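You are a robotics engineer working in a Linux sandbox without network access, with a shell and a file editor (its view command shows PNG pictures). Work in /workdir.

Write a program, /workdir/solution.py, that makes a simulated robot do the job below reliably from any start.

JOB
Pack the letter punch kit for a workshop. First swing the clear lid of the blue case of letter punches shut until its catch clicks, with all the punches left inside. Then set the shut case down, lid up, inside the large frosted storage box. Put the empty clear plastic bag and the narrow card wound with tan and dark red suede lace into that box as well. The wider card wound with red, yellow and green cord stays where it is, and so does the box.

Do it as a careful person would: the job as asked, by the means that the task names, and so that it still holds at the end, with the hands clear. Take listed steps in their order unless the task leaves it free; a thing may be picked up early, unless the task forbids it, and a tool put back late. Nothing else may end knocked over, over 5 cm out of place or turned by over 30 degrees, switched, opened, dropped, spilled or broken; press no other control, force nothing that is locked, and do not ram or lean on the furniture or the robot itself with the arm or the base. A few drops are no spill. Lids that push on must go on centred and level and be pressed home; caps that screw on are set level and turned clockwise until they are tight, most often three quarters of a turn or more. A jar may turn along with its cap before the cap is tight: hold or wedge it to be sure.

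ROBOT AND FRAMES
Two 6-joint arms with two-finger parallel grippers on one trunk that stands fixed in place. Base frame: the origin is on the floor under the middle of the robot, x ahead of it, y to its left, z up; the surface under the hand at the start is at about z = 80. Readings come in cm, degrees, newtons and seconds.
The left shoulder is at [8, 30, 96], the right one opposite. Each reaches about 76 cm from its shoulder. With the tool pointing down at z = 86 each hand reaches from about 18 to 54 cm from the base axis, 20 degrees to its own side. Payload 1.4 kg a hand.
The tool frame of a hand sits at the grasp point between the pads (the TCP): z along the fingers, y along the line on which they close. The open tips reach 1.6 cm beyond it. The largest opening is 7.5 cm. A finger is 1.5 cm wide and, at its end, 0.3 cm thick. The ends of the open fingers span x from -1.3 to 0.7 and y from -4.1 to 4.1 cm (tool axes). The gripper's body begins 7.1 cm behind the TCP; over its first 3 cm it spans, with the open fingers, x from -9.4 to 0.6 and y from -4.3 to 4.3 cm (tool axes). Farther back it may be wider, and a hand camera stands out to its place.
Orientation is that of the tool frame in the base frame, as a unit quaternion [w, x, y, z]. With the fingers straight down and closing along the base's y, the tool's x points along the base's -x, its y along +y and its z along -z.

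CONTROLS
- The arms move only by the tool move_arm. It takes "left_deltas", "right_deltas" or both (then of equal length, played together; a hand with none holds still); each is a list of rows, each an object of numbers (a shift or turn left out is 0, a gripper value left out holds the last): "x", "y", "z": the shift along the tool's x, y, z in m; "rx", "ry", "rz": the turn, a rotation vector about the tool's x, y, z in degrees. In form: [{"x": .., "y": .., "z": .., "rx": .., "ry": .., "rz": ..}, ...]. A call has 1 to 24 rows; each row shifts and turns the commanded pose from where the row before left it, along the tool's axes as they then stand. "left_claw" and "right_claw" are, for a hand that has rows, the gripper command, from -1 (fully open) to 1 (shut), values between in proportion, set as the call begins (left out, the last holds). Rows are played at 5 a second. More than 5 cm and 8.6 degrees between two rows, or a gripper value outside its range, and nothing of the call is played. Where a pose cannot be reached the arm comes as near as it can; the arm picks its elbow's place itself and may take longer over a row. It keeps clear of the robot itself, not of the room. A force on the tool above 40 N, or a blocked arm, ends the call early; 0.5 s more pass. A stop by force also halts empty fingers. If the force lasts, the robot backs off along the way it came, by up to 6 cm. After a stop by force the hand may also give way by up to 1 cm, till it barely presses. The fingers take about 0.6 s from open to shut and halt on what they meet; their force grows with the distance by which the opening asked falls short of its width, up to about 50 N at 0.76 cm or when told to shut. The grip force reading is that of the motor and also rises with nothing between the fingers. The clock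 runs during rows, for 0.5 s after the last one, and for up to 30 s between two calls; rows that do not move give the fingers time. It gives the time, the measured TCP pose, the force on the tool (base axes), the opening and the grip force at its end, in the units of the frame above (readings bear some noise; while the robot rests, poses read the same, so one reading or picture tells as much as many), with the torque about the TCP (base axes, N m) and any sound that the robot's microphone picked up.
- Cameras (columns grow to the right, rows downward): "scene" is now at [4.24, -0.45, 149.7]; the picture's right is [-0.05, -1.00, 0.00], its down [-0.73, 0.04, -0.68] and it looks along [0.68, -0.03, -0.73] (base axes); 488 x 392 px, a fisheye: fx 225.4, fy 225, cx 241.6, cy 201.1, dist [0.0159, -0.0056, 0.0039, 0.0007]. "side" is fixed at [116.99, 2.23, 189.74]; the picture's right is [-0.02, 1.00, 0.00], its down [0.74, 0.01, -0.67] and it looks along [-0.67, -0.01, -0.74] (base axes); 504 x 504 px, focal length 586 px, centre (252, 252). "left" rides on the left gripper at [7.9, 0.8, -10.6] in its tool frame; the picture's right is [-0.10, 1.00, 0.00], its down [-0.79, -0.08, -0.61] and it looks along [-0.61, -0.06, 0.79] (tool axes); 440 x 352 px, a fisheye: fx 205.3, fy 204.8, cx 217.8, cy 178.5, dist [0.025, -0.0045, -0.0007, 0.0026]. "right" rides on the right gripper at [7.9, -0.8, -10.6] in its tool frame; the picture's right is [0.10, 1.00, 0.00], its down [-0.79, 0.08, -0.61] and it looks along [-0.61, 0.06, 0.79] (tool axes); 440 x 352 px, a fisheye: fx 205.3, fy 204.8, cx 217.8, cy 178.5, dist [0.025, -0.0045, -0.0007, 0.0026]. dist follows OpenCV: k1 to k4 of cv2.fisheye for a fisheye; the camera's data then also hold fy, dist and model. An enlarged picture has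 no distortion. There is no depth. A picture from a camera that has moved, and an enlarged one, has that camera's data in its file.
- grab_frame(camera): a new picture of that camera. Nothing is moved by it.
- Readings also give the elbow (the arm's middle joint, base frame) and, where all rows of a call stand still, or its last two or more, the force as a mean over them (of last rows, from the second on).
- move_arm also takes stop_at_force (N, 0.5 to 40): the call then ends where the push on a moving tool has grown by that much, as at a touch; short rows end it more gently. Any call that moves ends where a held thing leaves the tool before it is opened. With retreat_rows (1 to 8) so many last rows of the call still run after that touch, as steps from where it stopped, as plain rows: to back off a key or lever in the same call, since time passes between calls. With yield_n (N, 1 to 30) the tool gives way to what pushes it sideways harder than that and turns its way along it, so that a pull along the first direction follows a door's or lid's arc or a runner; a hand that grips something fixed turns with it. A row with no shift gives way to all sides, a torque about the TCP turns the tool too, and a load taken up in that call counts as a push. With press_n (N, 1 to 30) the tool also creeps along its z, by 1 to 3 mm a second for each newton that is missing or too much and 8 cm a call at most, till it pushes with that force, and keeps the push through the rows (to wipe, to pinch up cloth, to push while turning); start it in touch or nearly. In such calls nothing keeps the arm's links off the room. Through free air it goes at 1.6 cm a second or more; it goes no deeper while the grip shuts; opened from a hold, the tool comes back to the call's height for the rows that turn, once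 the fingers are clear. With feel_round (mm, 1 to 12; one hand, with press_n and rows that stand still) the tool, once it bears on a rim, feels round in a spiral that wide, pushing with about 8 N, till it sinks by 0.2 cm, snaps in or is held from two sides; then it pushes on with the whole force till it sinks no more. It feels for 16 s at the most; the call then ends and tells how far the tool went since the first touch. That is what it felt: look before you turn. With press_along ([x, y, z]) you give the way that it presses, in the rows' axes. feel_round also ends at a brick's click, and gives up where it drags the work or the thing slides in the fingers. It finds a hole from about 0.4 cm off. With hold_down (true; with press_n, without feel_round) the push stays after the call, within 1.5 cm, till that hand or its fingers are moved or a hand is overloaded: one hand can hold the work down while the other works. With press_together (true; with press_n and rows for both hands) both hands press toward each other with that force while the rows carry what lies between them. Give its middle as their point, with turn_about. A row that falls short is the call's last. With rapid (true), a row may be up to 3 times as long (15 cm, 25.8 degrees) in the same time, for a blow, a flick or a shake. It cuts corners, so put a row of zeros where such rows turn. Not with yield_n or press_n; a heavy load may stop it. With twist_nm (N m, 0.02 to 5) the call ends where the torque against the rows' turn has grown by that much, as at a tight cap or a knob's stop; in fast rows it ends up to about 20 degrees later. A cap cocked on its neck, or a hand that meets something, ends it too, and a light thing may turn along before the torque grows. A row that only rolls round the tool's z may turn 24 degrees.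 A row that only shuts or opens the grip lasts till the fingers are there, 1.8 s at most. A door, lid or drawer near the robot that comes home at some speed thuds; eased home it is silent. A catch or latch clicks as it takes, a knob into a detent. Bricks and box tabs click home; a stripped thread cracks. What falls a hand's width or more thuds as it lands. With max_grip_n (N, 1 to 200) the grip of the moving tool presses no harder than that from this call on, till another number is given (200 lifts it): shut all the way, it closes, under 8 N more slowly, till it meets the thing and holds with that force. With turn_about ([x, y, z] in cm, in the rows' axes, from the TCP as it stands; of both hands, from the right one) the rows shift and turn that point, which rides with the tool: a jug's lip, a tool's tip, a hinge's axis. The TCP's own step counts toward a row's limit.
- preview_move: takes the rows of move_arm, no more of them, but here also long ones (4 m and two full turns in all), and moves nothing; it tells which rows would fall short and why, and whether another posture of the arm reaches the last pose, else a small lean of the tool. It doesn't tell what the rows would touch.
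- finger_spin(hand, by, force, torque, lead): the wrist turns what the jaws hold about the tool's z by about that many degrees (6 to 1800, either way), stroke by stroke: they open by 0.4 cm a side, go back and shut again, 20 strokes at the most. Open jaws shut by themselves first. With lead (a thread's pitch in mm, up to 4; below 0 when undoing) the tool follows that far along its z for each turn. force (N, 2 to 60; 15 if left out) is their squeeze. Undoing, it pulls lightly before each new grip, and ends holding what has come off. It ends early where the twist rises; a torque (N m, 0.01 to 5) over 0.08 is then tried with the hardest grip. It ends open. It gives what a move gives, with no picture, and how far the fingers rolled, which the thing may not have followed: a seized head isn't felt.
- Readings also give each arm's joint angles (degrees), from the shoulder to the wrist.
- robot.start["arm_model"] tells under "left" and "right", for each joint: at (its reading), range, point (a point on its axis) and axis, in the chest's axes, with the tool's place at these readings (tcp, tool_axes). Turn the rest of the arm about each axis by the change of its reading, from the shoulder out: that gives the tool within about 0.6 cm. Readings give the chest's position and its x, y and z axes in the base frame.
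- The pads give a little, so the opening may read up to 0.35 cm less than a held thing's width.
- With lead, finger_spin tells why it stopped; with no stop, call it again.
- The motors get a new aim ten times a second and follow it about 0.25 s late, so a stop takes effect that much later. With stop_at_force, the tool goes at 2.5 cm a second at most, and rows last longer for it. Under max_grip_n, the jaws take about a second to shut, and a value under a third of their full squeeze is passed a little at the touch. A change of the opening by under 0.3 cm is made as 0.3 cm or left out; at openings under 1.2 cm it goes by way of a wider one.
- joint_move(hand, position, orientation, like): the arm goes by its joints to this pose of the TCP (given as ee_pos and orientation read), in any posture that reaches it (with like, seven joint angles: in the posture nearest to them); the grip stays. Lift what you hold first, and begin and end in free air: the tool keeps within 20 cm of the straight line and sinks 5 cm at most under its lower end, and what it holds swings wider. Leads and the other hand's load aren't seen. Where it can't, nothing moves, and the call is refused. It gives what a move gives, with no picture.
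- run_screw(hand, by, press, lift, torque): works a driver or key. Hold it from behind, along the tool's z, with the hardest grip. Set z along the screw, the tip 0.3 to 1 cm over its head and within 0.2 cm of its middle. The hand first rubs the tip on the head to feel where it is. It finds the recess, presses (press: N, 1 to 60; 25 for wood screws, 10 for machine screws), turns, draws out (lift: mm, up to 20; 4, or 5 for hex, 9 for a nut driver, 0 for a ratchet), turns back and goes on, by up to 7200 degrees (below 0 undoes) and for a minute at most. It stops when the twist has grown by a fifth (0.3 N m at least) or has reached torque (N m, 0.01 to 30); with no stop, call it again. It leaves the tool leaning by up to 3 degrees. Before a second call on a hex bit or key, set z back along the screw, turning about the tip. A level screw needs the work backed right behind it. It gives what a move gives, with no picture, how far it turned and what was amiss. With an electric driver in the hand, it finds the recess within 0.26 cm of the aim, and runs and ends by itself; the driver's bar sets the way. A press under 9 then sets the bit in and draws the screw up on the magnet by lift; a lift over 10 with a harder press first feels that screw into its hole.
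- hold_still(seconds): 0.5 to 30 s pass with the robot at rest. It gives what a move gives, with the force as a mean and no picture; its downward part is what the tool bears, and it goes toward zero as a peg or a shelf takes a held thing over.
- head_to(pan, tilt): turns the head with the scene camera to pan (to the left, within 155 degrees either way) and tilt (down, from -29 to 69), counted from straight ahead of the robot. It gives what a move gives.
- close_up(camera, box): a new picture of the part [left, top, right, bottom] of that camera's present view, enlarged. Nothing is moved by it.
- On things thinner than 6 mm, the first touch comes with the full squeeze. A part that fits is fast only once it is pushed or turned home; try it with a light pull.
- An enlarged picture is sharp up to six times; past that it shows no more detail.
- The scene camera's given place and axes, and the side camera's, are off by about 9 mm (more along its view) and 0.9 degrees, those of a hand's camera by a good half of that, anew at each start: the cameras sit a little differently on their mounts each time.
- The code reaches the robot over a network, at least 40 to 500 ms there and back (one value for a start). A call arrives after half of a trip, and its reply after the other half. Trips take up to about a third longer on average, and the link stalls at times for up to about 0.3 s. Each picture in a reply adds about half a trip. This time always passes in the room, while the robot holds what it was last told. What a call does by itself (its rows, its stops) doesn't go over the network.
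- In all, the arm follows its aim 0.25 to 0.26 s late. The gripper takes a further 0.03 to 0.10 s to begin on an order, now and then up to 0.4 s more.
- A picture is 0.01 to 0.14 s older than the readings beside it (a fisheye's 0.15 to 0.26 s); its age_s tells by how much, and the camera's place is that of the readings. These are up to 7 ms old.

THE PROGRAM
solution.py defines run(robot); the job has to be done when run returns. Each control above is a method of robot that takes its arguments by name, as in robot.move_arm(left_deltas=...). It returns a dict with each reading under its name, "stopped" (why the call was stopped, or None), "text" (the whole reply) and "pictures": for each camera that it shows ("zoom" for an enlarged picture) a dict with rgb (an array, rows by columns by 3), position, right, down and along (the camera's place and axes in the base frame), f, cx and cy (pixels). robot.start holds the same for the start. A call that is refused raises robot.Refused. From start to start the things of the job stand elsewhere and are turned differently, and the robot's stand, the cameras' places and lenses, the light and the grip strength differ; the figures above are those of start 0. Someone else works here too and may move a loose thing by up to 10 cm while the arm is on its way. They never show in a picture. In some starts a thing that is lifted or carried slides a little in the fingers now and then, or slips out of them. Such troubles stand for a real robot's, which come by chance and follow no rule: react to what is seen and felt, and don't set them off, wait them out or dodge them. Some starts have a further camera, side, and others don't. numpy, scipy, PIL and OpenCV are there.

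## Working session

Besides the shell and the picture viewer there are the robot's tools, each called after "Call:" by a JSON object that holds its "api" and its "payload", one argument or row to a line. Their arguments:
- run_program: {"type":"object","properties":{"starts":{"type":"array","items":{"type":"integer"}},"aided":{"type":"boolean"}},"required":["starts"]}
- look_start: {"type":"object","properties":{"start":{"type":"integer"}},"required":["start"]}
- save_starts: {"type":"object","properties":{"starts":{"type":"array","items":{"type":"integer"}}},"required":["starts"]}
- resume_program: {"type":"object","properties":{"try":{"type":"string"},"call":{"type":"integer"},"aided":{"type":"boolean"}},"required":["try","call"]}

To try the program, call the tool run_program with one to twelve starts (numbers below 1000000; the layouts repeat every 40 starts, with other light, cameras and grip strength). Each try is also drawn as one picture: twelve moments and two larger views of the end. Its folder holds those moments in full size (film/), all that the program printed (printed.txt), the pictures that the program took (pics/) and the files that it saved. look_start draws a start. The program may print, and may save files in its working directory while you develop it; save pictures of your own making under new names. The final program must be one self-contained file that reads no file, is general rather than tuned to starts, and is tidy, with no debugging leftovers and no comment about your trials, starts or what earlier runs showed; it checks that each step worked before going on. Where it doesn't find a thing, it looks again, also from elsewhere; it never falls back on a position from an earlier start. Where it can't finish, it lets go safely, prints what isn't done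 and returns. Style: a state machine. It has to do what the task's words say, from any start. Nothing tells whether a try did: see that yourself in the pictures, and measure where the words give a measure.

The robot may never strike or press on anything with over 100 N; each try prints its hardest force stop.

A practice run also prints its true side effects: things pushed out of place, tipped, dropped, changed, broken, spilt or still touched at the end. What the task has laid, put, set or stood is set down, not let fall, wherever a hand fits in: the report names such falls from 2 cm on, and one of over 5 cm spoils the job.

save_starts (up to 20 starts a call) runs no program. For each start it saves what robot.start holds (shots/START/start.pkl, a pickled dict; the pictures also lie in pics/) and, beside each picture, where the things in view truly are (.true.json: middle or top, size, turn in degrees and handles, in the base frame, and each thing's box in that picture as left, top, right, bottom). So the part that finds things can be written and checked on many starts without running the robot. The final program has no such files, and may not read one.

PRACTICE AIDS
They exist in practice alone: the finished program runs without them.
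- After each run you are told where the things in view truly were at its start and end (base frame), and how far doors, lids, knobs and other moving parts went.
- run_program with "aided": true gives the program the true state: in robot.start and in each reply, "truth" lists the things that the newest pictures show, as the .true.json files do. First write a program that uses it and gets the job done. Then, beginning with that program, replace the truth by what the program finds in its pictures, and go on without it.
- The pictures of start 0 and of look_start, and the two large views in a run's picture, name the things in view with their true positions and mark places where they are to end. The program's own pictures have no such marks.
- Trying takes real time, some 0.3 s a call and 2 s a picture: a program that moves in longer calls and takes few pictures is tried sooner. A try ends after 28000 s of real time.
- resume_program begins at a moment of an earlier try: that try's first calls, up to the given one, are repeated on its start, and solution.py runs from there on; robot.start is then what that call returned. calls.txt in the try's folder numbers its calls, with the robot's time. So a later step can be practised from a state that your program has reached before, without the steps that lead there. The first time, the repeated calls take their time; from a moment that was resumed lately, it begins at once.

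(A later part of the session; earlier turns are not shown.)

```bash
cd /workdir; cat dev/src/e_plan.py dev/src/f_eyes.py
```

```text
# ---------------------------------------------------------------- planning

# The box: its origin lies under its middle and y runs along its length. Half sizes are (across, along).
BOX_RIM_Z = 10.5
BOX_FLOOR_Z = 0.3
BOX_INNER_FLOOR = np.array([7.6, 15.2])
BOX_INNER_RIM = np.array([8.2, 15.9])
BOX_OUTER_RIM = np.array([8.65, 16.4])

HAND_CAMERA = np.array([8.7, 0.0, -11.8])

# The way of the shut fingertips from behind the open lid to above its front, as (x, z) in the case's frame.
LID_WAY = ((12.0, 4.6), (5.5, 8.6), (2.0, 8.6), (-1.2, 7.3))


@dataclass(frozen=True)
class Kind:
    """How a thing is handled. Its origin lies under its middle and y runs along its length."""
    name: str
    half: tuple        # half width and half length
    height: float
    grip_z: float      # height of the grasp point over its underside
    grip_y: tuple      # grasp places along its length, the best first
    rolls: tuple       # sideways leans that the grasp may have
    most_tilt: float   # forward lean beyond which the hand's camera sees it badly
    look: Look         # what a hand's camera seeks; the clear bag has no pattern
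    clearances: tuple  # heights of the fingertips over its top at which the aim is corrected
    widths: tuple      # openings that show it to be in the fingers
    force: float
    release: float     # opening that lets it go
    drop_z: float      # height of the grasp point over the support when it is let go
    carry_z: float     # height of the grasp point in transit
    sag: float         # how far its weight pulls the hand down

    def grasps(self):
        """Tool poses in the thing's frame, each with a cost."""
        return [(Pose(np.array([0.0, y, self.grip_z]), rot([0, roll, 0]) @ tool_axes(yaw, tilt)),
                 0.1 * abs(y - self.grip_y[0]) + 0.006 * abs(tilt - 15) + 0.03 * max(tilt - self.most_tilt, 0)
                 + 0.08 * abs(roll))
                for y in self.grip_y for yaw in (90, -90) for tilt in range(-5, 45, 5) for roll in self.rolls]


CASE = Kind("case", half=(3.7, 8.5), height=LID_TOP, grip_z=2.6, grip_y=(0.0, -0.8, 0.8), rolls=(0,), most_tilt=25,
            look=SHUT_CASE, clearances=(4.2, 2.7, 1.6, 0.8, 0.65, 0.5), widths=(6.6, 7.4), force=200, release=7.5,
            drop_z=2.6, carry_z=98.0, sag=2.0)
BAG = Kind("bag", half=(6.0, 6.0), height=4.0, grip_z=2.0, grip_y=(0.0,), rolls=(0, -7, 7), most_tilt=40,
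           look=None, clearances=(5.0,), widths=(0.05, 1.5), force=200, release=4.0,
           drop_z=3.6, carry_z=100.0, sag=0.0)
CARD = Kind("card", half=(3.2, 5.6), height=2.4, grip_z=1.9, grip_y=(-1.0, 0.0, -2.0), rolls=(0, -7, 7), most_tilt=25,
            look=LACE_CARD, clearances=(4.2, 1.6), widths=(5.2, 6.8), force=12, release=7.2,
            drop_z=1.9, carry_z=97.5, sag=0.0)
KINDS = (CASE, BAG, CARD)


def hand_outline(opening):
    """Points on the outside of the fingers, body and camera, in the tool frame."""
    inner = opening / 2
    one_side = polyline([(0.8, inner + 0.3, 1.6), (0.5, inner + 2.7, -5.3), (0.5, inner + 2.7, -6.4),
                         (-9.9, inner + 2.5, -6.4), (-9.9, inner + 2.5, -5.2), (-5.5, inner + 2.0, -3.8),
                         (-0.4, inner + 0.3, 1.6)], 1.6)
    one_side = np.vstack([one_side, [(-9.4, 4.3, -10.0), (0.6, 4.3, -10.0)]])
    camera = HAND_CAMERA + np.vstack([np.eye(3), -np.eye(3)]) * [1.8, 2.2, 1.8]
    return np.vstack([one_side, one_side * [1, -1, 1], camera, polyline([(-1, 0, -11.4), (7, 0, -11.2)], 2.0),
                      polyline([(-9.4, 0, -7), (-9.4, 0, -13), (-7.3, 0, -20)], 3.0)])


@dataclass
class Bench:
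    """What a survey showed: the box, the pose of each kind of thing, and how much bare top there is round a point."""
    box: Pose = None
    things: dict = field(default_factory=dict)
    lid_down: bool = False
    room: object = None

    def in_box(self, pose):
        return outside(self.box.inverse()(pose.p), BOX_INNER_FLOOR) < 0

    def clearance(self, points, inside, without):
        """Least distance of each set of points from the box and from the case."""
        local = self.box.inverse()(points)
        if inside:
            share = np.clip(local[..., 2:] / BOX_RIM_Z, 0, 1)
            wall = -outside(local, BOX_INNER_FLOOR + share * (BOX_INNER_RIM - BOX_INNER_FLOOR))
        else:
            wall = outside(local, BOX_OUTER_RIM)
        gap = np.maximum(wall, local[..., 2] - BOX_RIM_Z)
        if without is not CASE:
            local = self.things[CASE].inverse()(points)
            gap = np.minimum(gap, np.maximum(outside(local, CASE.half), local[..., 2] - CASE.height))
        return gap.min(-1)


@dataclass
class Transfer:
    """One pick and place. Source and target are in the survey's terms, the rest in those of the arm's readings."""
    kind: Kind
    hand: Hand
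    grasp: Pose         # the tool's pose in the thing's frame
    source: Pose
    target: Pose
    into_box: bool
    seen: Pose = None   # the thing as the hand's camera shows it
    shift: Pose = None  # from the survey's terms to the arm's, near the target
    attempts: int = 0
    putting_back: bool = False

    def turn_back(self):
        self.target, self.shift, self.into_box, self.putting_back = self.seen, None, False, True

    def release_pose(self):
        """Where the tool is when it lets go."""
        target = self.target if self.shift is None else self.shift @ self.target
        return (target @ self.grasp).moved((self.kind.drop_z - self.kind.grip_z) * UP)


class Planner:
    """Chooses hand, grasp and place. A score is about the least clearance in cm; reach counts alike."""

    BEST = 2.0
    GOOD = 0.6
    FAIR = 0.2
    USABLE = -0.2

    def __init__(self, hands):
        self.hands = hands
        self.failed = []      # transfers whose way of grasping did not work
        self.relayed = set()  # things that have been moved to a better place on the table

    def lid_sweep(self, case, lid_down):
        """The hand and the poses that swing the lid down (or only lead to pressing it, if it is down)."""
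        tips = case([(x, 3.0, z) for x, z in LID_WAY[-1 if lid_down else 0:]])
        options = []
        for hand in self.hands:
            bearing = azimuth(tips[0] - hand.arm.base)
            for roll in (0, -45, 45, -90, 90):
                for lean in range(15, 60, 5):
                    R = hand.arm.leaned(Pose(tips[0], tool_axes(bearing + roll)), lean).R
                    way = tips - R @ FINGERTIP
                    room = hand.arm.margin(np.vstack([way, way[-1] - 4 * UP]), np.array([R] * (len(way) + 1))).min()
                    camera = (R @ HAND_CAMERA)[2] - 6.0
                    score = min(room / 6, camera, 1.5) - 0.02 * lean - 0.004 * abs(roll) - 0.004 * abs(bearing)
                    options.append((score, hand, [Pose(p, R) for p in way]))
        return max(options, key=lambda option: option[0])[1:]

    @staticmethod
    def box_view(hand, box, release):
        """A pose turned like the one in which the hand lets go, from which its camera sees the box from end to end."""
        forward = box.R[:, 1] * np.sign(box.R[:, 1] @ np.cross(release.R[:, 1], UP))
        across = np.cross(forward, UP)
        shifts = grid((0, -9), (18, 9), 3.0, 0.0).reshape(-1, 3)[:, :2]
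        options = []
        for tilt in range(0, 45, 5):
            R = tool_axes(azimuth(forward), tilt)
            for z in (TRAVEL_Z + 1, TRAVEL_Z + 4, TRAVEL_Z + 7):
                camera = R @ HAND_CAMERA + (z - TABLE_Z) * UP
                behind = BOX_INNER_FLOOR[1] + camera[2] * np.tan(np.radians(tilt - 3)) + camera @ forward
                places = box.p - behind * forward + (z - TABLE_Z) * UP + shifts @ [forward, across]
                scores = (np.minimum(hand.arm.margin(places, np.array([R] * len(places))), 5.0)
                          - np.abs(shifts) @ [0.1, 0.04] - 0.02 * abs(tilt - 12) - 0.02 * z)
                options.append((scores.max(), Pose(places[scores.argmax()], R)))
        return max(options, key=lambda option: option[0])[1]

    @staticmethod
    def reach(hand, kind, p, R, straight):
        arm = hand.arm
        low = np.minimum(arm.margin(p, R), arm.margin(p + straight * UP, R))
        top = p * [1, 1, 0] + (kind.carry_z + kind.sag) * UP
        out = (p - arm.base) * [1, 1, 0]
        axis = np.cross(out / np.linalg.norm(out, axis=-1, keepdims=True), UP)
        high = np.max([arm.margin(top, rot(lean * axis) @ R) for lean in (0, 12, 24)], axis=0)
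        return np.minimum(low, high + 3) / 6

    def scores(self, bench, kind, hand, places, picking, inside, grasps=None):
        """Score of each grasp (columns) with the thing at each of the places (rows)."""
        grasps, costs = zip(*(grasps or kind.grasps()))
        lift = 0.0 if picking else kind.drop_z - kind.grip_z
        p = np.vstack([place([grasp.p for grasp in grasps]) for place in places]) + lift * UP
        R = np.vstack([place.R @ np.array([grasp.R for grasp in grasps]) for place in places])
        straight = kind.height - kind.grip_z + 3.0 if picking else 3.0 + kind.sag
        score = np.minimum(self.reach(hand, kind, p, R, straight), self.BEST)
        some = score > -0.25
        points = hand_outline(7.5 if picking else kind.release) @ R[some].transpose(0, 2, 1) + p[some, None]
        score[some] = np.minimum(score[some], bench.clearance(points, inside, kind))
        return score.reshape(len(places), -1) - costs

    def box_places(self, bench, kind):
        """Places in the box, each with the highest score it may get: the case at one end, the rest beside it."""
        box = bench.box
        if kind is CASE:
            along = BOX_INNER_FLOOR[1] - CASE.half[1] - 0.2
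            return [(box @ Pose.flat(0, end * along, BOX_FLOOR_Z, yaw + skew), 0.8 if skew else self.BEST)
                    for end in (1, -1) for yaw in (0, 180) for skew in (0, -6, 6)]
        case = bench.things[CASE]
        middle = box.inverse()(case.p)[1]
        end = -np.sign(middle) or 1.0
        near, far = end * middle + CASE.half[1], BOX_INNER_FLOOR[1] + 0.2
        places = [(case @ Pose.flat(0, 0, CASE.height, yaw), 0.45) for yaw in (0, 180)]
        if far - near > (8.0 if kind is BAG else 2 * CARD.half[1]):
            shifts, skew = ((0.0, -1.0), 15) if kind is BAG else ((0.0,), 5)
            places += [(box @ Pose.flat(0, end * ((near + far) / 2 + shift), BOX_FLOOR_Z, yaw + turn),
                        1.0 if shift or turn else self.BEST)
                       for shift in shifts for yaw in (0, 180) for turn in (0, -skew, skew)]
        return places

    def box_scores(self, bench, kind, hand):
        places, ceilings = zip(*self.box_places(bench, kind))
        return places, np.minimum(self.scores(bench, kind, hand, places, False, True), np.array(ceilings)[:, None])

    def room_left(self, bench, case_place):
        """How well the card could be put in after the case has gone to this place."""
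        later = Bench(bench.box, {CASE: case_place})
        return max(self.box_scores(later, CARD, hand)[1].max() for hand in self.hands)

    @staticmethod
    def table_places(bench, kind):
        """Free places on the table where a thing may be passed on or gripped anew, and a cost for cramped ones."""
        outline = polyline(np.array([(1, 1), (1, -1), (-1, -1), (-1, 1), (1, 1), (-1, -1)]) * kind.half, 2.0)
        outline = np.c_[outline, np.zeros(len(outline))]
        obstacles = [(bench.box.inverse(), BOX_OUTER_RIM + 2.5)] + [
            (pose.inverse(), np.add(other.half, 1.5)) for other, pose in bench.things.items() if other is not kind]
        places, costs = [], []
        for x, y, _ in grid((28, -21), (52, 21), 3.0, TABLE_Z).reshape(-1, 3):
            for yaw in range(0, 360 if kind is CARD else 180, 15):
                place = Pose.flat(x, y, TABLE_Z, yaw)
                points = place(outline)
                room = bench.room(points).min()
                if room > 2.0 and all(outside(frame(points), half).min() > 0 for frame, half in obstacles):
                    places.append(place)
                    costs.append(0.2 * max(5.0 - room, 0.0))
        return places, np.array(costs)

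    def distrust(self, kind, hand):
        """A cost for each grasp, which grows once grasps like it have failed twice."""
        failed = [transfer.grasp.R for transfer in self.failed if transfer.kind is kind and transfer.hand is hand]
        return np.array([0.4 * max(sum(np.linalg.norm(rotvec(grasp.R @ R.T)) < 12 for R in failed) - 1, 0)
                         for grasp, _ in kind.grasps()])

    def plan(self, bench, kind):
        """The next transfer of the thing: into the box if one hand can do that well, else to a better place."""
        source = bench.things[kind]
        sources = [source.moved(0, yaw * UP) for yaw in (range(0, 180, 15) if kind is BAG else (0,))]
        picks, puts, options = {}, {}, []
        for hand in self.hands:
            picks[hand] = self.scores(bench, kind, hand, sources, True, bench.in_box(source))
            picks[hand] -= self.distrust(kind, hand)
            places, put = self.box_scores(bench, kind, hand)
            if kind is CASE:
                put = np.minimum(put, [[self.room_left(bench, place) + 0.3] for place in places])
            puts[hand] = put.max(0)
            options.append(self.best(kind, hand, sources, picks[hand], places, put, True))
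        direct = max(score for score, _ in options)
        enough = self.FAIR if kind in self.relayed else self.GOOD
        places, cramped = self.table_places(bench, kind) if direct < enough and not bench.in_box(source) else ([], 0)
        if places:
            onward = np.max([np.minimum(self.scores(bench, kind, hand, places, True, False) - 0.6, puts[hand]).max(1)
                             for hand in self.hands], axis=0)
            remote = 0.02 * np.array([max(np.linalg.norm((place.p - hand.arm.base)[:2]) for hand in self.hands) - 40
                                      for place in places]).clip(0)
            for hand in self.hands:
                put = np.minimum(self.scores(bench, kind, hand, places, False, False), onward[:, None] - 0.15)
                put -= (remote + cramped)[:, None]
                options.append(self.best(kind, hand, sources, picks[hand], places, put, False))
            options = options[:2] + [option for option in options[2:] if option[0] > direct + 0.15]
        score, transfer = max(options, key=lambda option: option[0])
        note("plan", kind.name, direct, score)
        return transfer if score > self.USABLE else None

    @staticmethod
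    def best(kind, hand, sources, pick, places, put, into_box):
        first, second = pick.max(0), put.max(0)
        both = np.minimum(first, second)
        choice = np.argmax(both + 0.1 * (first + second))
        return both[choice], Transfer(kind, hand, kind.grasps()[choice][0], sources[pick[:, choice].argmax()],
                                      places[put[:, choice].argmax()], into_box)

    def regripped(self, bench, transfer, grasp):
        """The grasp to go by, given the one that is seen: as much of its turn as the hand can follow."""
        options = [(Pose(grasp.p, transfer.grasp.toward(grasp, share).R), 0.0) for share in (1.0, 0.7, 0.4, 0.0)]
        scores, = self.scores(bench, transfer.kind, transfer.hand, [transfer.target], False, transfer.into_box,
                              options)
        return options[np.minimum(scores, 0.5).argmax()][0]


# ---------------------------------------------------------------- looking

class Camera:
    def __init__(self, link, name):
        self.link, self.name = link, name
        self.lens = None

    def placed(self, picture):
        return picture

    def take(self, box=None):
        return self.link.picture(self.name, box)

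    def whole(self):
        self.lens = self.take()
        return self.placed(self.lens)

    def zoom(self, pose, half, height):
        """An enlarged picture of a block that stands at pose."""
        block = [(x, y, z) for x in (-half[0], half[0]) for y in (-half[1], half[1]) for z in (0, height)]
        pixels = self.placed(self.lens).project(pose(block))
        size = np.array(self.lens.rgb.shape[1::-1])
        low = np.clip(pixels.min(0), 0, size - 24)
        high = np.clip(pixels.max(0), low + 24, size)
        return self.placed(self.take([int(value) for value in (*low, *high)]))

    def label(self, case):
        """The share of the label's edges that a close look shows, and the pose of the case by them."""
        return label_pose(self.zoom(case @ Pose(LABEL_MIDDLE), (4.4, 7.2), 0), case)


class HandCamera(Camera):
    def __init__(self, hand):
        super().__init__(hand.link, hand.side)
        self.hand = hand
        self.mount = None

    def placed(self, picture):
        return picture if self.mount is None else replace(picture, camera=self.hand.pose @ self.mount)

    def take(self, box=None):
        self.hand.settle()
        return super().take(box)

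    def calibrate(self):
        """Find how the camera truly sits on the hand, from the outline of the open fingers."""
        nominal = self.whole().camera
        self.mount = self.hand.pose.inverse() @ nominal
        picture = self.zoom(self.hand.pose @ Pose(np.array([-1.0, 0.0, -2.0])), (1.5, 5.6), 4.5)
        fingers, _ = fit_edges(replace(picture, camera=self.mount), Pose(np.zeros(3)), FINGER_EDGES, warmth,
                               (0.9, 0.5, 0.25, 0.15), (0.4, 0.4, 0.4, 0.6, 0.6, 0.6))
        self.mount = fingers.inverse() @ self.mount


def levelled(pose, pivot):
    """A pose seen from a hand, turned about the grasp point so that the hand's own lean drops out."""
    axis = np.cross(pose.R[:, 2], UP)
    turn = rot(pose.slope * axis / max(np.linalg.norm(axis), 1e-9))
    return Pose(pivot + turn @ (pose.p - pivot), turn @ pose.R)


def seated(pose, picture, floor):
    """A pose slid along the line of sight till it stands on the floor."""
    ray = pose.p + 4 * UP - picture.camera.p
    return pose.moved(ray * (floor - pose.p[2]) / ray[2])


def match(look, picture, guess, reach, turn=180, close=False):
    """The score and pose of the best likeness within reach of a guess, and turned from it by no more than turn."""
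    yaws = guess.yaw + np.arange(-turn, turn + 1, 8)
    return look.refine(picture, look.search(picture, guess.p - reach, guess.p + reach, guess.p[2], yaws)[0], close)


def match_shut_case(picture, guess):
    """The score, the share of its label's edges and the pose; the guess may be the wrong way round."""
    fits = []
    for turn, bonus in ((0, 0.1), (180, 0.0)):
        score, pose = match(SHUT_CASE, picture, guess.moved(0.0, turn * UP), 4, 88)
        agreement, _ = label_pose(picture, pose)
        fits.append((score + 0.5 * agreement + bonus, (score, agreement, pose)))
    return max(fits, key=lambda fit: fit[0])[1]


def match_box(picture, guess, reach, turn, tilts=False):
    """The score and pose of the box near a guess. A hand's camera errs most in slope, the head's in distance."""
    leans, heights, count = ((-4, 0, 4), (0.0,), 12) if tilts else ((0,), (-1.5, 1.0, 3.5), 5)
    turns = [rot([x, y, z]) @ guess.R for x in leans for y in leans for z in np.arange(-turn, turn + 1, 2.5)]
    coarse, rough, fine = (BoxOutline(picture, guess.p, width) for width in (0.8, 0.7, 0.45))
    middles = [seated(guess, picture, TABLE_Z + height).p for height in heights]
    starts = [start for p in middles for start in coarse.search(p - reach, p + reach, p[2], turns, 1, count)]
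    return max((fine.refine(rough.refine(start, tilts)[1], tilts) for start in starts), key=lambda fit: fit[0])


class Offsets:
    """How far the hands see things from where the head sees them; that changes smoothly over the bench."""

    def __init__(self):
        self.places, self.offsets = [], []

    def add(self, surveyed, seen):
        self.places.append(surveyed.p)
        self.offsets.append(seen.p - surveyed.p)

    def at(self, pose):
        weights = np.array([1 / (np.sum((place - pose.p) ** 2) + 100) ** 2 for place in self.places])
        return weights @ self.offsets / weights.sum() if self.places else np.zeros(3)

    def expected(self, surveyed):
        return surveyed.moved(self.at(surveyed) * [1, 1, 0])


class Eyes:
    def __init__(self, link, hands):
        self.scene = Camera(link, "scene")
        self.on = {hand: HandCamera(hand) for hand in hands}
        self.offsets = Offsets()
        self.doubted = []        # surveyed places at which a hand did not see the thing
        self.without_bag = None  # a picture of the box before the bag went in
        self.bag_was_near = []   # places on the table where the bag has been handled

    def survey(self, camera, bench, last_box, expected):
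        """Add to the bench what it lacks and the camera shows; expected holds places in the box to look at first."""
        view = camera.whole()
        if bench.box is None and camera is self.scene:
            bench.box = self.box(view, last_box)
        if bench.box is None:
            return
        for kind, find in ((CASE, self.case), (CARD, self.card), (BAG, self.bag)):
            if kind not in bench.things:
                pose = find(camera, view, bench, [bench.box @ expected[kind]] if kind in expected else [])
                if pose is not None:
                    bench.things[kind] = pose if camera is self.scene else pose.moved(-self.offsets.at(pose) * (X + Y))
        bench.room = bench.room or bare_top(view, bench.things)

    def box(self, view, last):
        def guesses():
            if last is not None:
                yield last
            outline = BoxOutline(view, np.array([42.0, 0.0, 85.0]), 1.2)
            turns = [rot(yaw * UP) for yaw in range(-90, 90, 5)]
            yield from outline.search(BENCH_LOW, BENCH_HIGH, TABLE_Z, turns, 5, 3)

        fits = []
        for guess in guesses():
            picture = self.scene.zoom(guess, BOX_OUTER_RIM + 3, BOX_RIM_Z)
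            score, pose = match_box(picture, guess, 4.5, 7.5)
            note("box", score, pose)
            fits.append((score, Pose.flat(*seated(pose, picture, TABLE_Z).p, pose.yaw)))
            if score > 0.72:
                break
        score, pose = max(fits, key=lambda fit: fit[0])
        unmoved = last is not None and np.linalg.norm(pose.p - last.p) < 1.5
        return pose if score > (0.48 if unmoved else 0.58) else None

    @staticmethod
    def case(camera, view, bench, guesses):
        """The pose of the case; the bench is told whether its lid is down."""
        rough = [look.refine(view, look.search(view, BENCH_LOW, BENCH_HIGH, TABLE_Z)[0])
                 for look in (OPEN_CASE, SHUT_CASE)]
        for guess in guesses + [pose for _, pose in sorted(rough, key=lambda fit: -fit[0])]:
            picture = camera.zoom(guess, (11, 11), 9)
            open_score, open_pose = match(OPEN_CASE, picture, guess, 4)
            shut_score, agreement, shut_pose = match_shut_case(picture, guess)
            note("case", open_score, open_pose, shut_score, shut_pose, agreement)
            sure = shut_score + 0.5 * agreement > (0.8 if bench.in_box(shut_pose) else 1.02)
            bench.lid_down = sure and shut_score > open_score
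            if bench.lid_down or (open_score > 0.6 and not bench.in_box(open_pose)):
                return shut_pose if bench.lid_down else open_pose
        return None

    @staticmethod
    def card(camera, view, bench, guesses):
        for guess in guesses + LACE_CARD.search(view, BENCH_LOW, BENCH_HIGH, TABLE_Z, count=3):
            score, pose = match(LACE_CARD, camera.zoom(guess, (9, 9), 2), guess, 3)
            note("card", score, pose)
            if score > (0.45 if bench.in_box(pose) and any(guess is place for place in guesses) else 0.57):
                return pose
        return None

    def bag(self, camera, view, bench, guesses):
        """On the table the bag is a pale patch. In the box it only shows as a change between two pictures."""
        def free(points):
            clear = np.any([np.linalg.norm((points - hand.arm.base)[..., :2], axis=-1) < REACH for hand in self.on], 0)
            clear &= outside(bench.box.inverse()(points), BOX_OUTER_RIM) > 0
            for kind, pose in bench.things.items():
                clear &= outside(pose.inverse()(points), kind.half) > 0
            return clear

        score, pose = find_bag(view, BENCH_LOW, BENCH_HIGH, TABLE_Z, free)
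        note("bag", score, pose)
        if self.without_bag is not None and np.allclose(view.camera.R, self.without_bag.camera.R, atol=0.02):
            change, place = find_new_film(self.without_bag, view, bench.box)
            note("film", change, place)
            if change > (0.03 if guesses else 0.06) and score < 0.72:
                return place
        if score > 0.68:
            return pose
        score, pose = max((find_bag(view, point - 8, point + 8, TABLE_Z, free) for point in self.bag_was_near),
                          key=lambda fit: fit[0], default=(0.0, None))
        note("bag near", score, pose)
        return pose if score > 0.45 else None

    def first_look(self, hand, look, surveyed, guess):
        """Where the hand's camera shows a surveyed thing (the bag, if look is None), or None if it is not there.

        Once a second survey has confirmed the place, the thing has not been moved and the hand's view is trusted.
        """
        camera = self.on[hand]
        confirmed = any(np.linalg.norm(surveyed.p - place) < 1.5 for place in self.doubted)
        if look is None:
            score, seen = find_bag(camera.whole(), guess.p - 7, guess.p + 7, guess.p[2])
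            note("hand bag", score, seen)
            seen = Pose(seen.p, guess.R) if score > 0.4 else guess if confirmed else None
        else:
            _, rough = match(look, camera.whole(), guess, 11, 24)
            note("hand wide", _, rough)
            seen = self.closer_look(hand, look, rough, False)
        if seen is None or (np.linalg.norm(seen.p - guess.p) > 5 and not confirmed):
            self.doubted.append(surveyed.p)
            return None
        self.offsets.add(surveyed, levelled(seen, hand.pose.p))
        return seen

    def closer_look(self, hand, look, guess, close):
        """The pose of the case or the card in an enlarged picture, or None if it is not about at the guess."""
        camera, kind = self.on[hand], CARD if look is LACE_CARD else CASE
        if not (close and look is SHUT_CASE):
            picture = camera.zoom(guess, np.add(kind.half, 2.5), kind.height)
            score, guess = match(look, picture, guess, 3, 16, close)
            note("hand " + kind.name, score, guess)
            if score < (0.4 if close else 0.5):
                return None
        if look is not SHUT_CASE:
            return guess
        agreement, pose = camera.label(guess)
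        note("hand label", agreement, pose)
        return pose if agreement > (0.45 if close else 0.6) else None

    def box_from_hand(self, hand, surveyed):
        guess = self.offsets.expected(surveyed)
        score, pose = match_box(self.on[hand].whole(), guess, 4.5, 7.5, True)
        pose = levelled(pose, hand.pose.p)
        note("hand box", score, pose)
        if score < 0.5 or np.linalg.norm(pose.p - guess.p) > 5.5:
            return None
        self.offsets.add(surveyed, pose)
        return pose

    def box_moved(self, box):
        """Whether the scene camera shows the box clearly better somewhere else than where it stood."""
        picture = self.scene.zoom(box, BOX_OUTER_RIM + 10, BOX_RIM_Z)
        here, _ = match_box(picture, box, 0.8, 2.5)
        there, pose = match_box(picture, box, 11.0, 15)
        note("box moved", here, there, pose)
        return there > max(here + 0.2, 0.55) and np.linalg.norm(seated(pose, picture, TABLE_Z).p - box.p) > 3.0

    def case_in_hand(self, hand, grasp):
        """The tool's pose in the frame of the case that it holds, unless the camera sees the label edge on."""
        hand.settle()
        if grasp(self.on[hand].mount.p)[2] < LID_TOP + 3.0:
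            return grasp
        guess = hand.pose @ grasp.inverse()
        agreement, pose = self.on[hand].label(guess)
        note("held", agreement, guess.inverse() @ pose)
        return pose.inverse() @ hand.pose if agreement > 0.58 else grasp
```

```bash
cd /workdir; cat dev/src/c_picture.py dev/src/d_things.py; cat dev/lg.sh; cat dev/dbg.py
```

```text
# ---------------------------------------------------------------- pictures

@dataclass
class Picture:
    rgb: np.ndarray
    camera: Pose
    focal: np.ndarray
    centre: np.ndarray
    fisheye: list

    @staticmethod
    def read(data):
        axes = Rotation.from_matrix(np.array([data["right"], data["down"], data["along"]]).T).as_matrix()
        return Picture(data["rgb"].astype(np.float32), Pose(np.array(data["position"]), axes),
                       np.array([data["f"], data.get("fy", data["f"])]), np.array([data["cx"], data["cy"]]),
                       data["dist"] if data.get("model") == "fisheye" else None)

    def project(self, points):
        local = self.camera.inverse()(points)
        if self.fisheye is None:
            return self.centre + self.focal * local[..., :2] / np.maximum(local[..., 2:], 1e-3)
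        radius = np.maximum(np.linalg.norm(local[..., :2], axis=-1, keepdims=True), 1e-9)
        angle = np.minimum(np.arctan2(radius, local[..., 2:]), 1.5)
        bent = angle * np.polyval([*self.fisheye[::-1], 1.0], angle ** 2)
        return self.centre + self.focal * local[..., :2] * bent / radius

    def sample(self, points):
        """Colours at a two-dimensional array of points; not a number outside the picture."""
        pixels = self.project(points).astype(np.float32)
        return cv2.remap(self.rgb, pixels, None, cv2.INTER_LINEAR, borderValue=(np.nan,) * 4)

    def blurred(self, sigma):
        return replace(self, rgb=cv2.GaussianBlur(self.rgb, (0, 0), sigma))


def polyline(corners, spacing=1.2):
    corners = np.array(corners, float)
    return np.vstack([np.linspace(a, b, int(np.linalg.norm(b - a) / spacing) + 2)
                      for a, b in zip(corners, corners[1:])])


def edge(start, end, bright, spacing=0.4):
    """Points along a straight edge, each with the direction to its bright side and that of the edge."""
    points = polyline([start, end], spacing)
    along = (points[-1] - points[0]) / np.linalg.norm(points[-1] - points[0])
    normal = bright - along * (along @ bright)
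    return np.stack(np.broadcast_arrays(points, normal / np.linalg.norm(normal), along), 1)


def fit_edges(picture, pose, edges, tone, reaches, doubt, smear=0.0):
    """Move a model's edges onto those of the picture; gives the pose and the share of points that agree.

    tone turns colours into brightness, reaches are the search widths of the rounds, doubt is how far
    the pose may be off in three shifts and three turns, and smear averages along the edges.
    """
    points, normals, tangents = edges.transpose(1, 0, 2)
    doubt, change = np.array(doubt, float), np.zeros(6)

    def moved(amounts):
        return pose.moved(amounts[:3] * doubt[:3], amounts[3:] * doubt[3:])

    for reach in reaches:
        now = moved(change)
        offsets = np.linspace(-reach, reach, 33)
        lines = points[:, None] + offsets[:, None] * normals[:, None]
        profile = np.mean([tone(picture.sample(now(lines + shift * tangents[:, None])))
                           for shift in np.linspace(-smear, smear, 7 if smear else 1)], axis=0)
        slope = np.nan_to_num(ndimage.gaussian_filter1d(profile, 1.5, axis=1, order=1, mode="nearest"))
        peak = np.maximum(slope - 0.6 * slope.max(1, keepdims=True), 0) ** 2
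        peak *= np.abs(np.arange(33) - slope.argmax(1)[:, None]) <= 3
        found = peak @ offsets / np.maximum(peak.sum(1), 1e-12)
        strength = np.clip(slope.max(1) / (np.percentile(slope.max(1), 60) + 1e-9), 0, 1)
        target = picture.project(now(points + found[:, None] * normals))
        along = picture.project(now(points + 0.05 * tangents)) - picture.project(now(points))
        across = along[:, ::-1] * [1, -1] / (np.linalg.norm(along, axis=1, keepdims=True) + 1e-9)
        scale = np.abs(((picture.project(now(points + normals * reach / 6))
                         - picture.project(now(points))) * across).sum(1)) + 0.2

        def misses(amounts):
            return ((picture.project(moved(amounts)(points)) - target) * across).sum(1) / scale

        weight = strength
        for _ in range(4):
            change = optimize.least_squares(lambda amounts: np.r_[weight * misses(amounts), amounts], change,
                                            method="lm", max_nfev=30).x
            weight = strength / np.sqrt(1 + misses(change) ** 2) ** 1.5
    return moved(change), float(np.mean((np.abs(misses(change)) < 1.5) & (strength > 0.25)))


def tones(rgb):
    """Brightness and two measures of hue; a colour cast only adds a constant to each."""
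    r, g, b = np.moveaxis(np.log(np.asarray(rgb, np.float32) + 20), -1, 0)
    return np.stack([(r + g + b) / 3, r - b, 2 * (r - g)], -1)


def grid(low, high, cell, z):
    x, y = np.meshgrid(*(np.arange(a, b + cell / 2, cell) for a, b in zip(low[:2], high[:2])), indexing="ij")
    return np.stack([x, y, np.full_like(x, z)], -1)


def top_view(picture, points):
    """The tones of a picture at a grid of points, smoothed to the grid's cell."""
    middle = points[len(points) // 2, points.shape[1] // 2]
    cell = picture.focal[0] * np.linalg.norm(points[1, 0] - points[0, 0]) / np.linalg.norm(middle - picture.camera.p)
    return tones(picture.blurred(0.4 * cell).sample(points))


def peaks(scores, spacing, count):
    """The best cells of a stack of score maps, each the best of its neighbourhood, with their layers."""
    best, layers = np.max(scores, 0), np.argmax(scores, 0)
    cells = np.argwhere(best == ndimage.maximum_filter(best, spacing))
    cells = cells[np.argsort(-best[tuple(cells.T)])[:count]]
    return [(tuple(cell), layers[tuple(cell)]) for cell in cells]


class Look:
    """A thing seen from above, made of level patches (x0, x1, y0, y1, z, colour); later ones cover earlier."""

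    def __init__(self, *patches):
        bounds = np.array([patch[:4] for patch in patches])
        points = grid(bounds[:, ::2].min(0) + 0.1, bounds[:, 1::2].max(0), 0.2, np.nan).reshape(-1, 3)
        colours = np.zeros_like(points)
        for x0, x1, y0, y1, z, colour in patches:
            covered = ((points[:, :2] >= (x0, y0)) & (points[:, :2] < (x1, y1))).all(1)
            points[covered, 2], colours[covered] = z, colour
        used = np.isfinite(points[:, 2])
        self.points, self.tones = points[used], tones(colours[used])
        self.tones -= self.tones.mean(0)
        self.z = float(np.median(self.points[:, 2]))

    def search(self, picture, low, high, floor, yaws=range(0, 360, 8), count=1):
        """The places between two corners that are most like the thing, each the best of its neighbourhood."""
        cell = 0.5
        reach = int(np.linalg.norm(self.points[:, :2], axis=1).max() / cell) + 8
        points = grid(np.subtract(low[:2], reach * cell), np.add(high[:2], reach * cell), cell, floor + self.z)
        image = top_view(picture, points)
        image = np.nan_to_num(image - np.nanmedian(image, axis=(0, 1)))
        ray = points.mean((0, 1)) - picture.camera.p
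        scores = []
        for yaw in yaws:
            turned = self.points @ rot(yaw * UP).T
            flat = turned[:, :2] - (turned[:, 2:] - self.z) * np.clip(ray[:2] / ray[2], -1, 1)
            cells = tuple(np.clip(np.round(flat / cell).astype(int) + reach, 0, 2 * reach).T)
            weight, pattern = np.zeros((2 * reach + 1,) * 2), np.zeros((2 * reach + 1,) * 2 + (3,))
            np.add.at(weight, cells, 1.0)
            np.add.at(pattern, cells, self.tones)
            agree = sum(cv2.filter2D(image[..., i], -1, pattern[..., i]) for i in range(3))
            spread = (cv2.filter2D((image ** 2).sum(-1), -1, weight)
                      - (cv2.filter2D(image, -1, weight) ** 2).sum(-1) / weight.sum())
            scores.append(self.correlation(agree, spread)[reach:-reach, reach:-reach])
        points = points[reach:-reach, reach:-reach]
        return [Pose.flat(*points[place][:2], floor, yaws[turn]) for place, turn in peaks(scores, 16, count)]

    def correlation(self, agree, spread):
        power = (self.tones ** 2).sum()
        return agree / np.sqrt((np.maximum(spread, 0) + 0.05 * power) * power)

    def refine(self, picture, pose, close=False):
        """The correlation and the pose that fits best; from close by, the thing's size also tells its distance."""
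        ray = pose.p + self.z * UP - picture.camera.p
        smooth = picture.blurred(0.15 * picture.focal[0] / np.linalg.norm(ray))

        def moved(change):
            return (pose @ Pose.flat(change[0], change[1], 0.0, 8 * change[2])).moved(change[3:].sum() * ray / ray[2])

        def misfit(change):
            seen = tones(smooth.sample(moved(change)(self.points)[None]))[0]
            seen = np.nan_to_num(seen - np.nan_to_num(seen).sum(0) / max(np.isfinite(seen[:, 0]).sum(), 1))
            return 0.02 * (change[3:] ** 2).sum() - self.correlation((seen * self.tones).sum(), (seen ** 2).sum())

        fit = climb(misfit, 4 if close else 3, 0.5)
        return -float(fit.fun), moved(fit.x)


def climb(misfit, count, step):
    return optimize.minimize(misfit, np.zeros(count), method="Nelder-Mead", options=dict(
        initial_simplex=step * (np.vstack([np.zeros(count), np.eye(count)]) - 0.25), xatol=0.02, fatol=1e-3))


# ---------------------------------------------------------------- what the things look like

WOOD = (200, 160, 105)
PALENESS = np.float32([0.2, 1.0, 0.0])  # the mix of tones in which the wood's grain cancels
X, Y = np.eye(3)[:2]

# The case: x points to its hinge, and the label on its shut lid has a white part and a dark band.
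LID_TOP = 5.65
LABEL_X, LABEL_Y = (-3.26, 1.19, 3.13), (-4.45, 7.37)
LABEL_MIDDLE = np.array([0.0, np.mean(LABEL_Y), LID_TOP])
SHUT_CASE = Look((-3.0, 3.0, -7.6, 0.0, 4.6, (65, 65, 62)), (3.0, 4.4, -4.0, 7.0, LID_TOP, WOOD),
                 (*LABEL_X[:2], *LABEL_Y, LID_TOP, (240, 230, 200)), (*LABEL_X[1:], *LABEL_Y, LID_TOP, (55, 53, 48)))
OPEN_CASE = Look((-6.0, 5.0, -10.0, 10.0, 1.8, WOOD), (-4.0, 3.6, -8.4, 8.4, 1.8, (55, 58, 60)),
                 (6.7, 8.2, -4.4, 7.3, 9.0, (240, 230, 200)))
LABEL_EDGES = np.vstack(
    [edge((x, LABEL_Y[0] + 0.4, LID_TOP), (x, LABEL_Y[1] - 0.4, LID_TOP), bright)
     for x, bright in zip(LABEL_X, (X, -X, X))]
    + [edge((LABEL_X[0] + 0.3, y, LID_TOP), (LABEL_X[1] - 0.3, y, LID_TOP), bright, 0.2)
       for y, bright in zip(LABEL_Y, (Y, -Y))])

# The narrow card: dark red, tan and black lace, then a grey tab with a pale label toward its y.
LACE_CARD = Look((-4.2, 4.2, -6.6, 6.4, 1.4, WOOD), (-2.9, 2.9, -5.3, -1.0, 1.7, (70, 66, 52)),
                 (-2.8, 2.8, -1.0, 5.0, 1.0, (80, 76, 60)), (-1.4, 1.5, 1.1, 3.5, 1.0, (170, 160, 130)),
                 (-2.9, 2.9, -4.4, -2.7, 2.1, (85, 45, 35)), (-3.0, 3.0, -2.7, -0.6, 2.1, (165, 120, 75)),
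                 (-3.0, 3.0, -0.6, 0.7, 1.8, (65, 55, 42)))

# The outline of the open fingers as a hand camera sees them, in the tool frame.
FINGER_EDGES = np.vstack([part for side in (1, -1) for part in (
    edge((0.6, side * 4.13, 1.2), (0.6, side * 4.54, -1.0), side * Y, 0.2),
    edge((0.6, side * 4.54, -1.0), (0.6, side * 5.38, -3.0), side * Y, 0.2),
    edge((-1.16, side * 3.75, 0.8), (-3.07, side * 3.75, -2.0), -side * Y, 0.2),
    edge((0.6, side * 3.8, 1.65), (0.6, side * 3.98, 1.65), UP, 0.03))])


def warmth(rgb):
    return np.log(np.maximum(2 * rgb[..., 0] - rgb[..., 2], 1) + 8)


def whiteness(rgb):
    return np.sqrt(rgb @ np.float32([0.2, 0.2, 0.6]))


def label_pose(picture, case):
    """The pose of the shut case in all six freedoms, and the share of the label's edges that is seen."""
    edges = LABEL_EDGES - [LABEL_MIDDLE, np.zeros(3), np.zeros(3)]
    pose, agreement = fit_edges(picture, case @ Pose(LABEL_MIDDLE), edges, whiteness,
                                (1.0, 0.7, 0.4, 0.2, 0.15), (1, 1, 1, 4, 4, 4))
    return agreement, pose @ Pose(-LABEL_MIDDLE)


class BoxOutline:
    """The frosted box in a picture: its rim and its bottom edge are faint pale lines with a small step across."""

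    RIM = np.array([8.78, 16.5, 10.35])
    BOTTOM = np.array([8.1, 15.7, 0.15])

    def __init__(self, picture, near, width):
        self.width = width
        self.stretch = min(int(np.ceil(5 / width ** 2)), 20)
        blur = 0.25 * width * picture.focal[0] / np.linalg.norm(near - picture.camera.p)
        self.picture = replace(picture, rgb=tones(picture.rgb)).blurred(max(blur, 0.6))
        rows = []
        for loop in (self.BOTTOM, self.RIM):
            for across, along, stretches in ((0, 1, 3), (1, 0, 2)):
                for side in (1, -1):
                    for share in np.linspace(-1, 1, stretches * self.stretch):
                        place = np.ones(3)
                        place[across], place[along] = side, share * (1 - 2 / self.BOTTOM[along])
                        rows.append((loop * place, side * np.eye(3)[across]))
        self.lines = np.array(rows).transpose(1, 0, 2)

    def scores(self, places, R):
        offsets, outward = self.lines @ R.T
        points = places[:, None] + offsets
        inner, middle, outer = (self.picture.sample(points + k * self.width * outward) for k in (-1, 0, 1))
        step, ridge = inner - outer, (inner + outer) / 2 - middle
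        faint = np.exp(-(step[..., 0] / 0.4) ** 2 - (step[..., 1] / 0.25) ** 2)

        def by_stretch(evidence):
            return np.nan_to_num(np.tanh(evidence) * faint).reshape(len(places), -1, self.stretch).mean(-1)

        return (by_stretch(ridge @ PALENESS / 0.03) + 0.5 * np.abs(by_stretch(step @ PALENESS / 0.06))
                + 0.25 * np.abs(by_stretch(step[..., 0] / 0.1))).mean(-1)

    def search(self, low, high, floor, turns, spacing, count):
        points = grid(low, high, self.width, floor)
        scores = [self.scores(points.reshape(-1, 3), R).reshape(points.shape[:2]) for R in turns]
        return [Pose(points[cell], turns[turn]) for cell, turn in peaks(scores, spacing, count)]

    def refine(self, pose, tilts):
        """The score and the pose that fits best; the distance, and the slope if tilts, are left free."""
        ray = pose.p + 3 * UP - self.picture.camera.p

        def moved(change):
            turn = np.r_[change[4:] if tilts else (0, 0), change[3]]
            return pose.moved(np.r_[change[:2], 0] + 1.5 * change[2] * ray / ray[2], 4 * turn)

        def misfit(change):
            return 0.005 * (change[2:] ** 2).sum() - self.scores(moved(change).p[None], moved(change).R)[0]

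        fit = climb(misfit, 6 if tilts else 4, 0.6)
        return -float(fit.fun), moved(fit.x)


def find_bag(picture, low, high, floor, allowed=None):
    """The score and place of the patch that is paler, but not much brighter or darker, than all around it."""
    cell, reach = 0.5, 20
    points = grid(np.subtract(low[:2], reach * cell), np.add(high[:2], reach * cell), cell, floor + 1.5)
    image = top_view(picture, points)
    core = ndimage.median_filter(np.nan_to_num(image, nan=9.0), (9, 9, 1))
    ring = [np.round(18.5 * heading(yaw)[:2]).astype(int) for yaw in range(0, 360, 15)]
    around = np.array([np.roll(image, -offset, (0, 1)) for offset in ring])
    darker, paler, _ = np.moveaxis(around - core, -1, 0)
    votes = np.nan_to_num(np.tanh(paler / 0.08) * np.exp(-(darker / 0.25) ** 2 - (paler / 0.5) ** 4))
    scores = ndimage.gaussian_filter(votes.mean(0), 1.5)
    if allowed is not None:
        scores *= allowed(points)
    (cell, _), = peaks([scores[reach:-reach, reach:-reach]], 5, 1)
    cell = tuple(np.add(cell, reach))
    contrast = np.nan_to_num(np.nanmedian(paler[(..., *cell)]))
    alike = (np.abs(image - core[cell])[..., :2] < (0.25, max(0.5 * contrast, 0.02))).all(-1)
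    place = points[cell]
    for _ in range(4):
        patch = alike & (np.linalg.norm(points - place, axis=-1) < 7.5)
        place = points[patch].mean(0) if patch.any() else place
    return float(scores[cell]), Pose.flat(*place[:2], floor, 0.0)


def find_new_film(before, after, box):
    """How much paler a patch of the box's floor has become between two pictures, and its place."""
    points = box(grid(-BOX_INNER_FLOOR, BOX_INNER_FLOOR, 0.5, 2.0))
    paler = (top_view(before, points) - top_view(after, points))[..., 1]
    scores = ndimage.median_filter(np.nan_to_num(paler - np.median(np.nan_to_num(paler))), 9)[4:-4, 4:-4]
    place = points[4:-4, 4:-4][scores >= scores.max() - 0.5 * abs(scores.max())].mean(0)
    return float(scores.max()), Pose.flat(*place[:2], TABLE_Z + BOX_FLOOR_Z, 0.0)


def bare_top(picture, things):
    """A function that tells how far points lie inside the wood of the table, bare but for the given things."""
    cell = 0.5
    points = grid(BENCH_LOW, BENCH_HIGH, cell, TABLE_Z)
    image = top_view(picture, points)
    wood = np.nanmedian(image[(np.abs(points[..., :2] - (42, 10)) < (9, 30)).all(-1)], axis=0)
    bare = (np.abs(image - wood) < (0.25, 0.11, 0.12)).all(-1)
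    rays = picture.camera.p - points
    for kind, pose in things.items():
        for height in (0.0, kind.height):
            bare |= outside(pose.inverse()(points + height * rays / rays[..., 2:]), kind.half) < 1.5
    depths = cell * ndimage.distance_transform_edt(ndimage.binary_closing(bare, iterations=2))

    def room(places):
        return ndimage.map_coordinates(depths, ((places[:, :2] - BENCH_LOW) / cell).T, order=0)

    return room
#!/bin/bash
# short log view: lg.sh RUNDIR FROM TO  (call numbers);  with 4th arg: notes only
sed -E 's/ dq=\[[^]]*\]//; s/ rows=[0-9]+//; s/  +/ /g; s/t=[0-9.]+ //; s/ g=[0-9.]+//; s/\[ /[/g; s/ \]/]/g' "$1/log.txt" | awk -v a=${2:-0} -v b=${3:-9999} '{ if (match($0,/^\[[0-9]+\]/)) n=substr($0,2,RLENGTH-2)+0; if (n>=a && n<=b) print }' | if [ -n "$4" ]; then grep -vE '^\[[0-9]+\] (left|right) .*w=[0-9.]+ *$' | grep -vE '^\[[0-9]+\] pic [a-z]+ (\[[0-9, ]+\])? *$' | sed -E 's/pic [a-z]+ (\[[0-9, ]+\])? ?//' | grep -vE '^== (DECIDE|PLAN)'; else sed -E 's/ F=\[[^]]*\]//' | grep -vE '^\[[0-9]+\] pic [a-z]+ (\[[0-9, ]+\])? *$'; fi | cut -c1-${W:-170}


import pickle as _pk, os as _os
_LOG=[]
def log(*a):
    with open('log.txt','a') as f: print(*a,file=f)
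_call=Link.call
def _logged(self,control,**kw):
    r=_call(self,control,**kw)
    self.n=getattr(self,'n',0)+1
    if r.get('truth'): self.truth=r['truth']
    if r.get('pictures'):
        tag=getattr(self,'tag','')
        _pk.dump({'pic':list(r['pictures'].values())[0],'cam':kw['camera'],'read':{k:v for k,v in self.readings.items() if k not in('pictures','text','truth','arm_model')},'truth':r.get('truth')},open(f'p{self.n:03d}_{kw["camera"]}{tag}.pkl','wb'))
    if control=='move_arm': self.last=(kw,r)
    return r
Link.call=_logged
_hinit=Hand.__init__
def _hi(self,link,side):
    _hinit(self,link,side); link.hands={**getattr(link,'hands',{}),side:self}
Hand.__init__=_hi
def truth(link,name):
    for t in getattr(link,'truth',link.robot.start.get('truth')):
        if t['name']==name and 'centre' in t: return t
_step=Job.step
def _ls(self,state):
    t=self.transfer
    log('==',state.name,*((t.kind.name,t.hand.side,'src',t.source.p.round(1),round(t.source.yaw),'tgt',t.target.p.round(1),round(t.target.yaw),'box' if t.into_box else 'table','tilt',round(np.degrees(np.arcsin(-t.grasp.R[2,0])))) if state is State.APPROACH else ()))
    return _step(self,state)
Job.step=_ls

def _fmt(v):
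    if isinstance(v,Pose): return f"<{v.p[0]:.2f} {v.p[1]:.2f} {v.p[2]:.2f} y{v.yaw:.1f}"+(f" t{rotvec(rot(-v.yaw*UP)@v.R)[:2].round(1)}>" if v.slope>0.01 else ">")
    if isinstance(v,np.ndarray): return str(v.round(2))
    if isinstance(v,float): return f"{v:.2f}"
    return str(v)
def note(*a): log('   >',*map(_fmt,a))
_seen={}
_SHORT={'punch case lid':'LID','letter punch case':'CASE','clear cord bag':'BAG','frosted storage box':'BOX','suede lace card':'CARD'}
_logged0=Link.call
def _logged2(self,control,**kw):
    r=_logged0(self,control,**kw)
    if r.get('pictures'):
        ch=[]
        for t in r.get('truth') or []:
            if t['name'] in _SHORT and 'top' not in t and 'centre' in t:
                v=(t['centre'],t.get('yaw'),t.get('tilt'),t.get('now'),t.get('top_z'))
                if _seen.get(t['name'])!=v: _seen[t['name']]=v;ch.append(f"{_SHORT[t['name']]} {[x for x in v if x is not None]}")
        log(f"[{self.n}] pic {kw['camera']} {kw.get('box','')}",*(['TRUTH']+ch if ch else []))
    return r
Link.call=_logged2

_play0=Hand._play
def _play1(self,poses,still,**o):
    ok=_play0(self,poses,still,**o)
    kw,r=self.link.last;h=self.side
    ex=[l for l in r['text'].split('\n') if not l.startswith(('left_','right_','chest','head','clock','left joints','right joints','truth'))]
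    log(f"[{self.link.n}] t={r['clock']} {h} rows={len(kw[h+'_deltas'])} p={r[h+'_ee_pos']} lag={(self.pose.p-self.aim.p).round(2)} {rotvec(self.pose.R@self.aim.R.T).round(1)} F={r[h+'_ft_force']} w={r[h+'_width']} g={r[h+'_finger_force']}",r['stopped'] or '',ex or '')
    return ok
Hand._play=_play1
```

```bash
cd /workdir; W=170 dev/lg.sh runs/022_start127 0 999 n | tail -70
```

```text
 > box 0.93 <38.38 -22.29 79.92 y4.1>
 > case 0.38 <41.26 9.23 80.00 y-55.9> 0.75 <42.84 6.21 80.00 y125.7> 0.78
 > card 0.64 <47.88 49.44 80.00 y-169.5>
 > bag 0.77 <43.22 23.57 80.00 y0.0>
 > plan case 0.93 0.93
== SIGHT_BOX
 > hand box 0.76 <37.85 -22.21 80.11 y5.4>
== APPROACH case right src [42.8 6.2 80.] 126 tgt [38.8 -28.7 80.3] 4 box tilt 40
 > hand wide 0.74 <42.84 8.53 80.00 y127.7>
 > hand case 0.75 <42.86 8.62 80.00 y127.8>
 > hand label 0.56 <42.03 7.97 80.83 y127.4 t[2.3 -3.]>
== RECOVER
== SURVEY
 > box 0.93 <38.38 -22.30 79.91 y4.1>
 > case 0.38 <41.24 9.24 80.00 y-55.7> 0.75 <42.83 6.22 80.00 y125.8> 0.78
 > card 0.64 <47.91 49.47 80.00 y-169.2>
 > bag 0.78 <43.21 23.55 80.00 y0.0>
 > plan case 0.66 0.66
== SIGHT_BOX
 > hand box 0.79 <37.92 -22.89 80.10 y5.9>
== APPROACH case right src [42.8 6.2 80.] 126 tgt [37.9 -15.8 80.3] -176 box tilt 25
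 > hand wide 0.75 <42.96 8.54 80.00 y127.6>
 > hand case 0.75 <42.89 8.57 80.00 y127.7>
 > hand label 0.56 <42.10 7.92 80.80 y127.1 t[2.4 -2.8]>
== RECOVER
== SURVEY
 > box 0.94 <38.38 -22.29 79.92 y4.1>
 > case 0.38 <41.25 9.24 80.00 y-55.7> 0.75 <42.83 6.22 80.00 y125.7> 0.78
 > card 0.64 <47.91 49.47 80.00 y-169.1>
 > bag 0.77 <43.18 23.51 80.00 y0.0>
 > plan case 0.60 0.60
== SIGHT_BOX
 > hand box 0.82 <37.96 -22.86 80.07 y6.0>
== APPROACH case right src [42.8 6.2 80.] 126 tgt [37.9 -15.8 80.3] -176 box tilt 40
 > hand wide 0.74 <42.84 8.45 80.00 y127.6>
 > hand case 0.75 <42.87 8.54 80.00 y127.7>
 > hand label 0.53 <42.07 7.90 80.83 y127.3 t[2.4 -2.7]>
== RECOVER
== SURVEY
 > box 0.94 <38.37 -22.29 79.93 y4.1>
 > case 0.38 <41.25 9.24 80.00 y-55.8> 0.75 <42.84 6.22 80.00 y125.7> 0.78
 > card 0.64 <47.89 49.45 80.00 y-169.3>
 > bag 0.76 <43.17 23.44 80.00 y0.0>
 > plan case 0.26 0.26
== SIGHT_BOX
 > hand box 0.76 <37.65 -22.13 80.15 y5.2>
== APPROACH case right src [42.8 6.2 80.] 126 tgt [38.8 -28.7 80.3] 4 box tilt 25
 > hand wide 0.75 <42.93 8.65 80.00 y127.6>
 > hand case 0.75 <42.89 8.69 80.00 y127.8>
 > hand label 0.57 <42.02 8.01 80.87 y127.3 t[2.3 -3.]>
== RECOVER
== SURVEY
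 > box 0.93 <38.38 -22.29 79.92 y4.1>
 > case 0.38 <41.25 9.24 80.00 y-55.7> 0.75 <42.83 6.22 80.00 y125.8> 0.78
 > card 0.64 <47.91 49.47 80.00 y-169.2>
 > bag 0.76 <43.23 23.56 80.00 y0.0>
 > plan case 0.20 0.20
== SIGHT_BOX
 > hand box 0.82 <37.90 -22.91 80.12 y5.9>
== APPROACH case right src [42.8 6.2 80.] 126 tgt [37.9 -15.8 80.3] -176 box tilt 40
 > hand wide 0.74 <42.90 8.50 80.00 y127.5>
 > hand case 0.75 <42.88 8.57 80.00 y127.5>
 > hand label 0.58 <42.08 7.93 80.79 y127.1 t[2.3 -2.8]>
== RECOVER
== SURVEY
 > box 0.94 <38.38 -22.29 79.93 y4.2>
 > case 0.38 <41.26 9.24 80.00 y-55.8> 0.75 <42.84 6.22 80.00 y125.7> 0.78
 > card 0.64 <47.90 49.46 80.00 y-169.1>
 > bag 0.77 <43.23 23.54 80.00 y0.0>
== GIVE_UP
```

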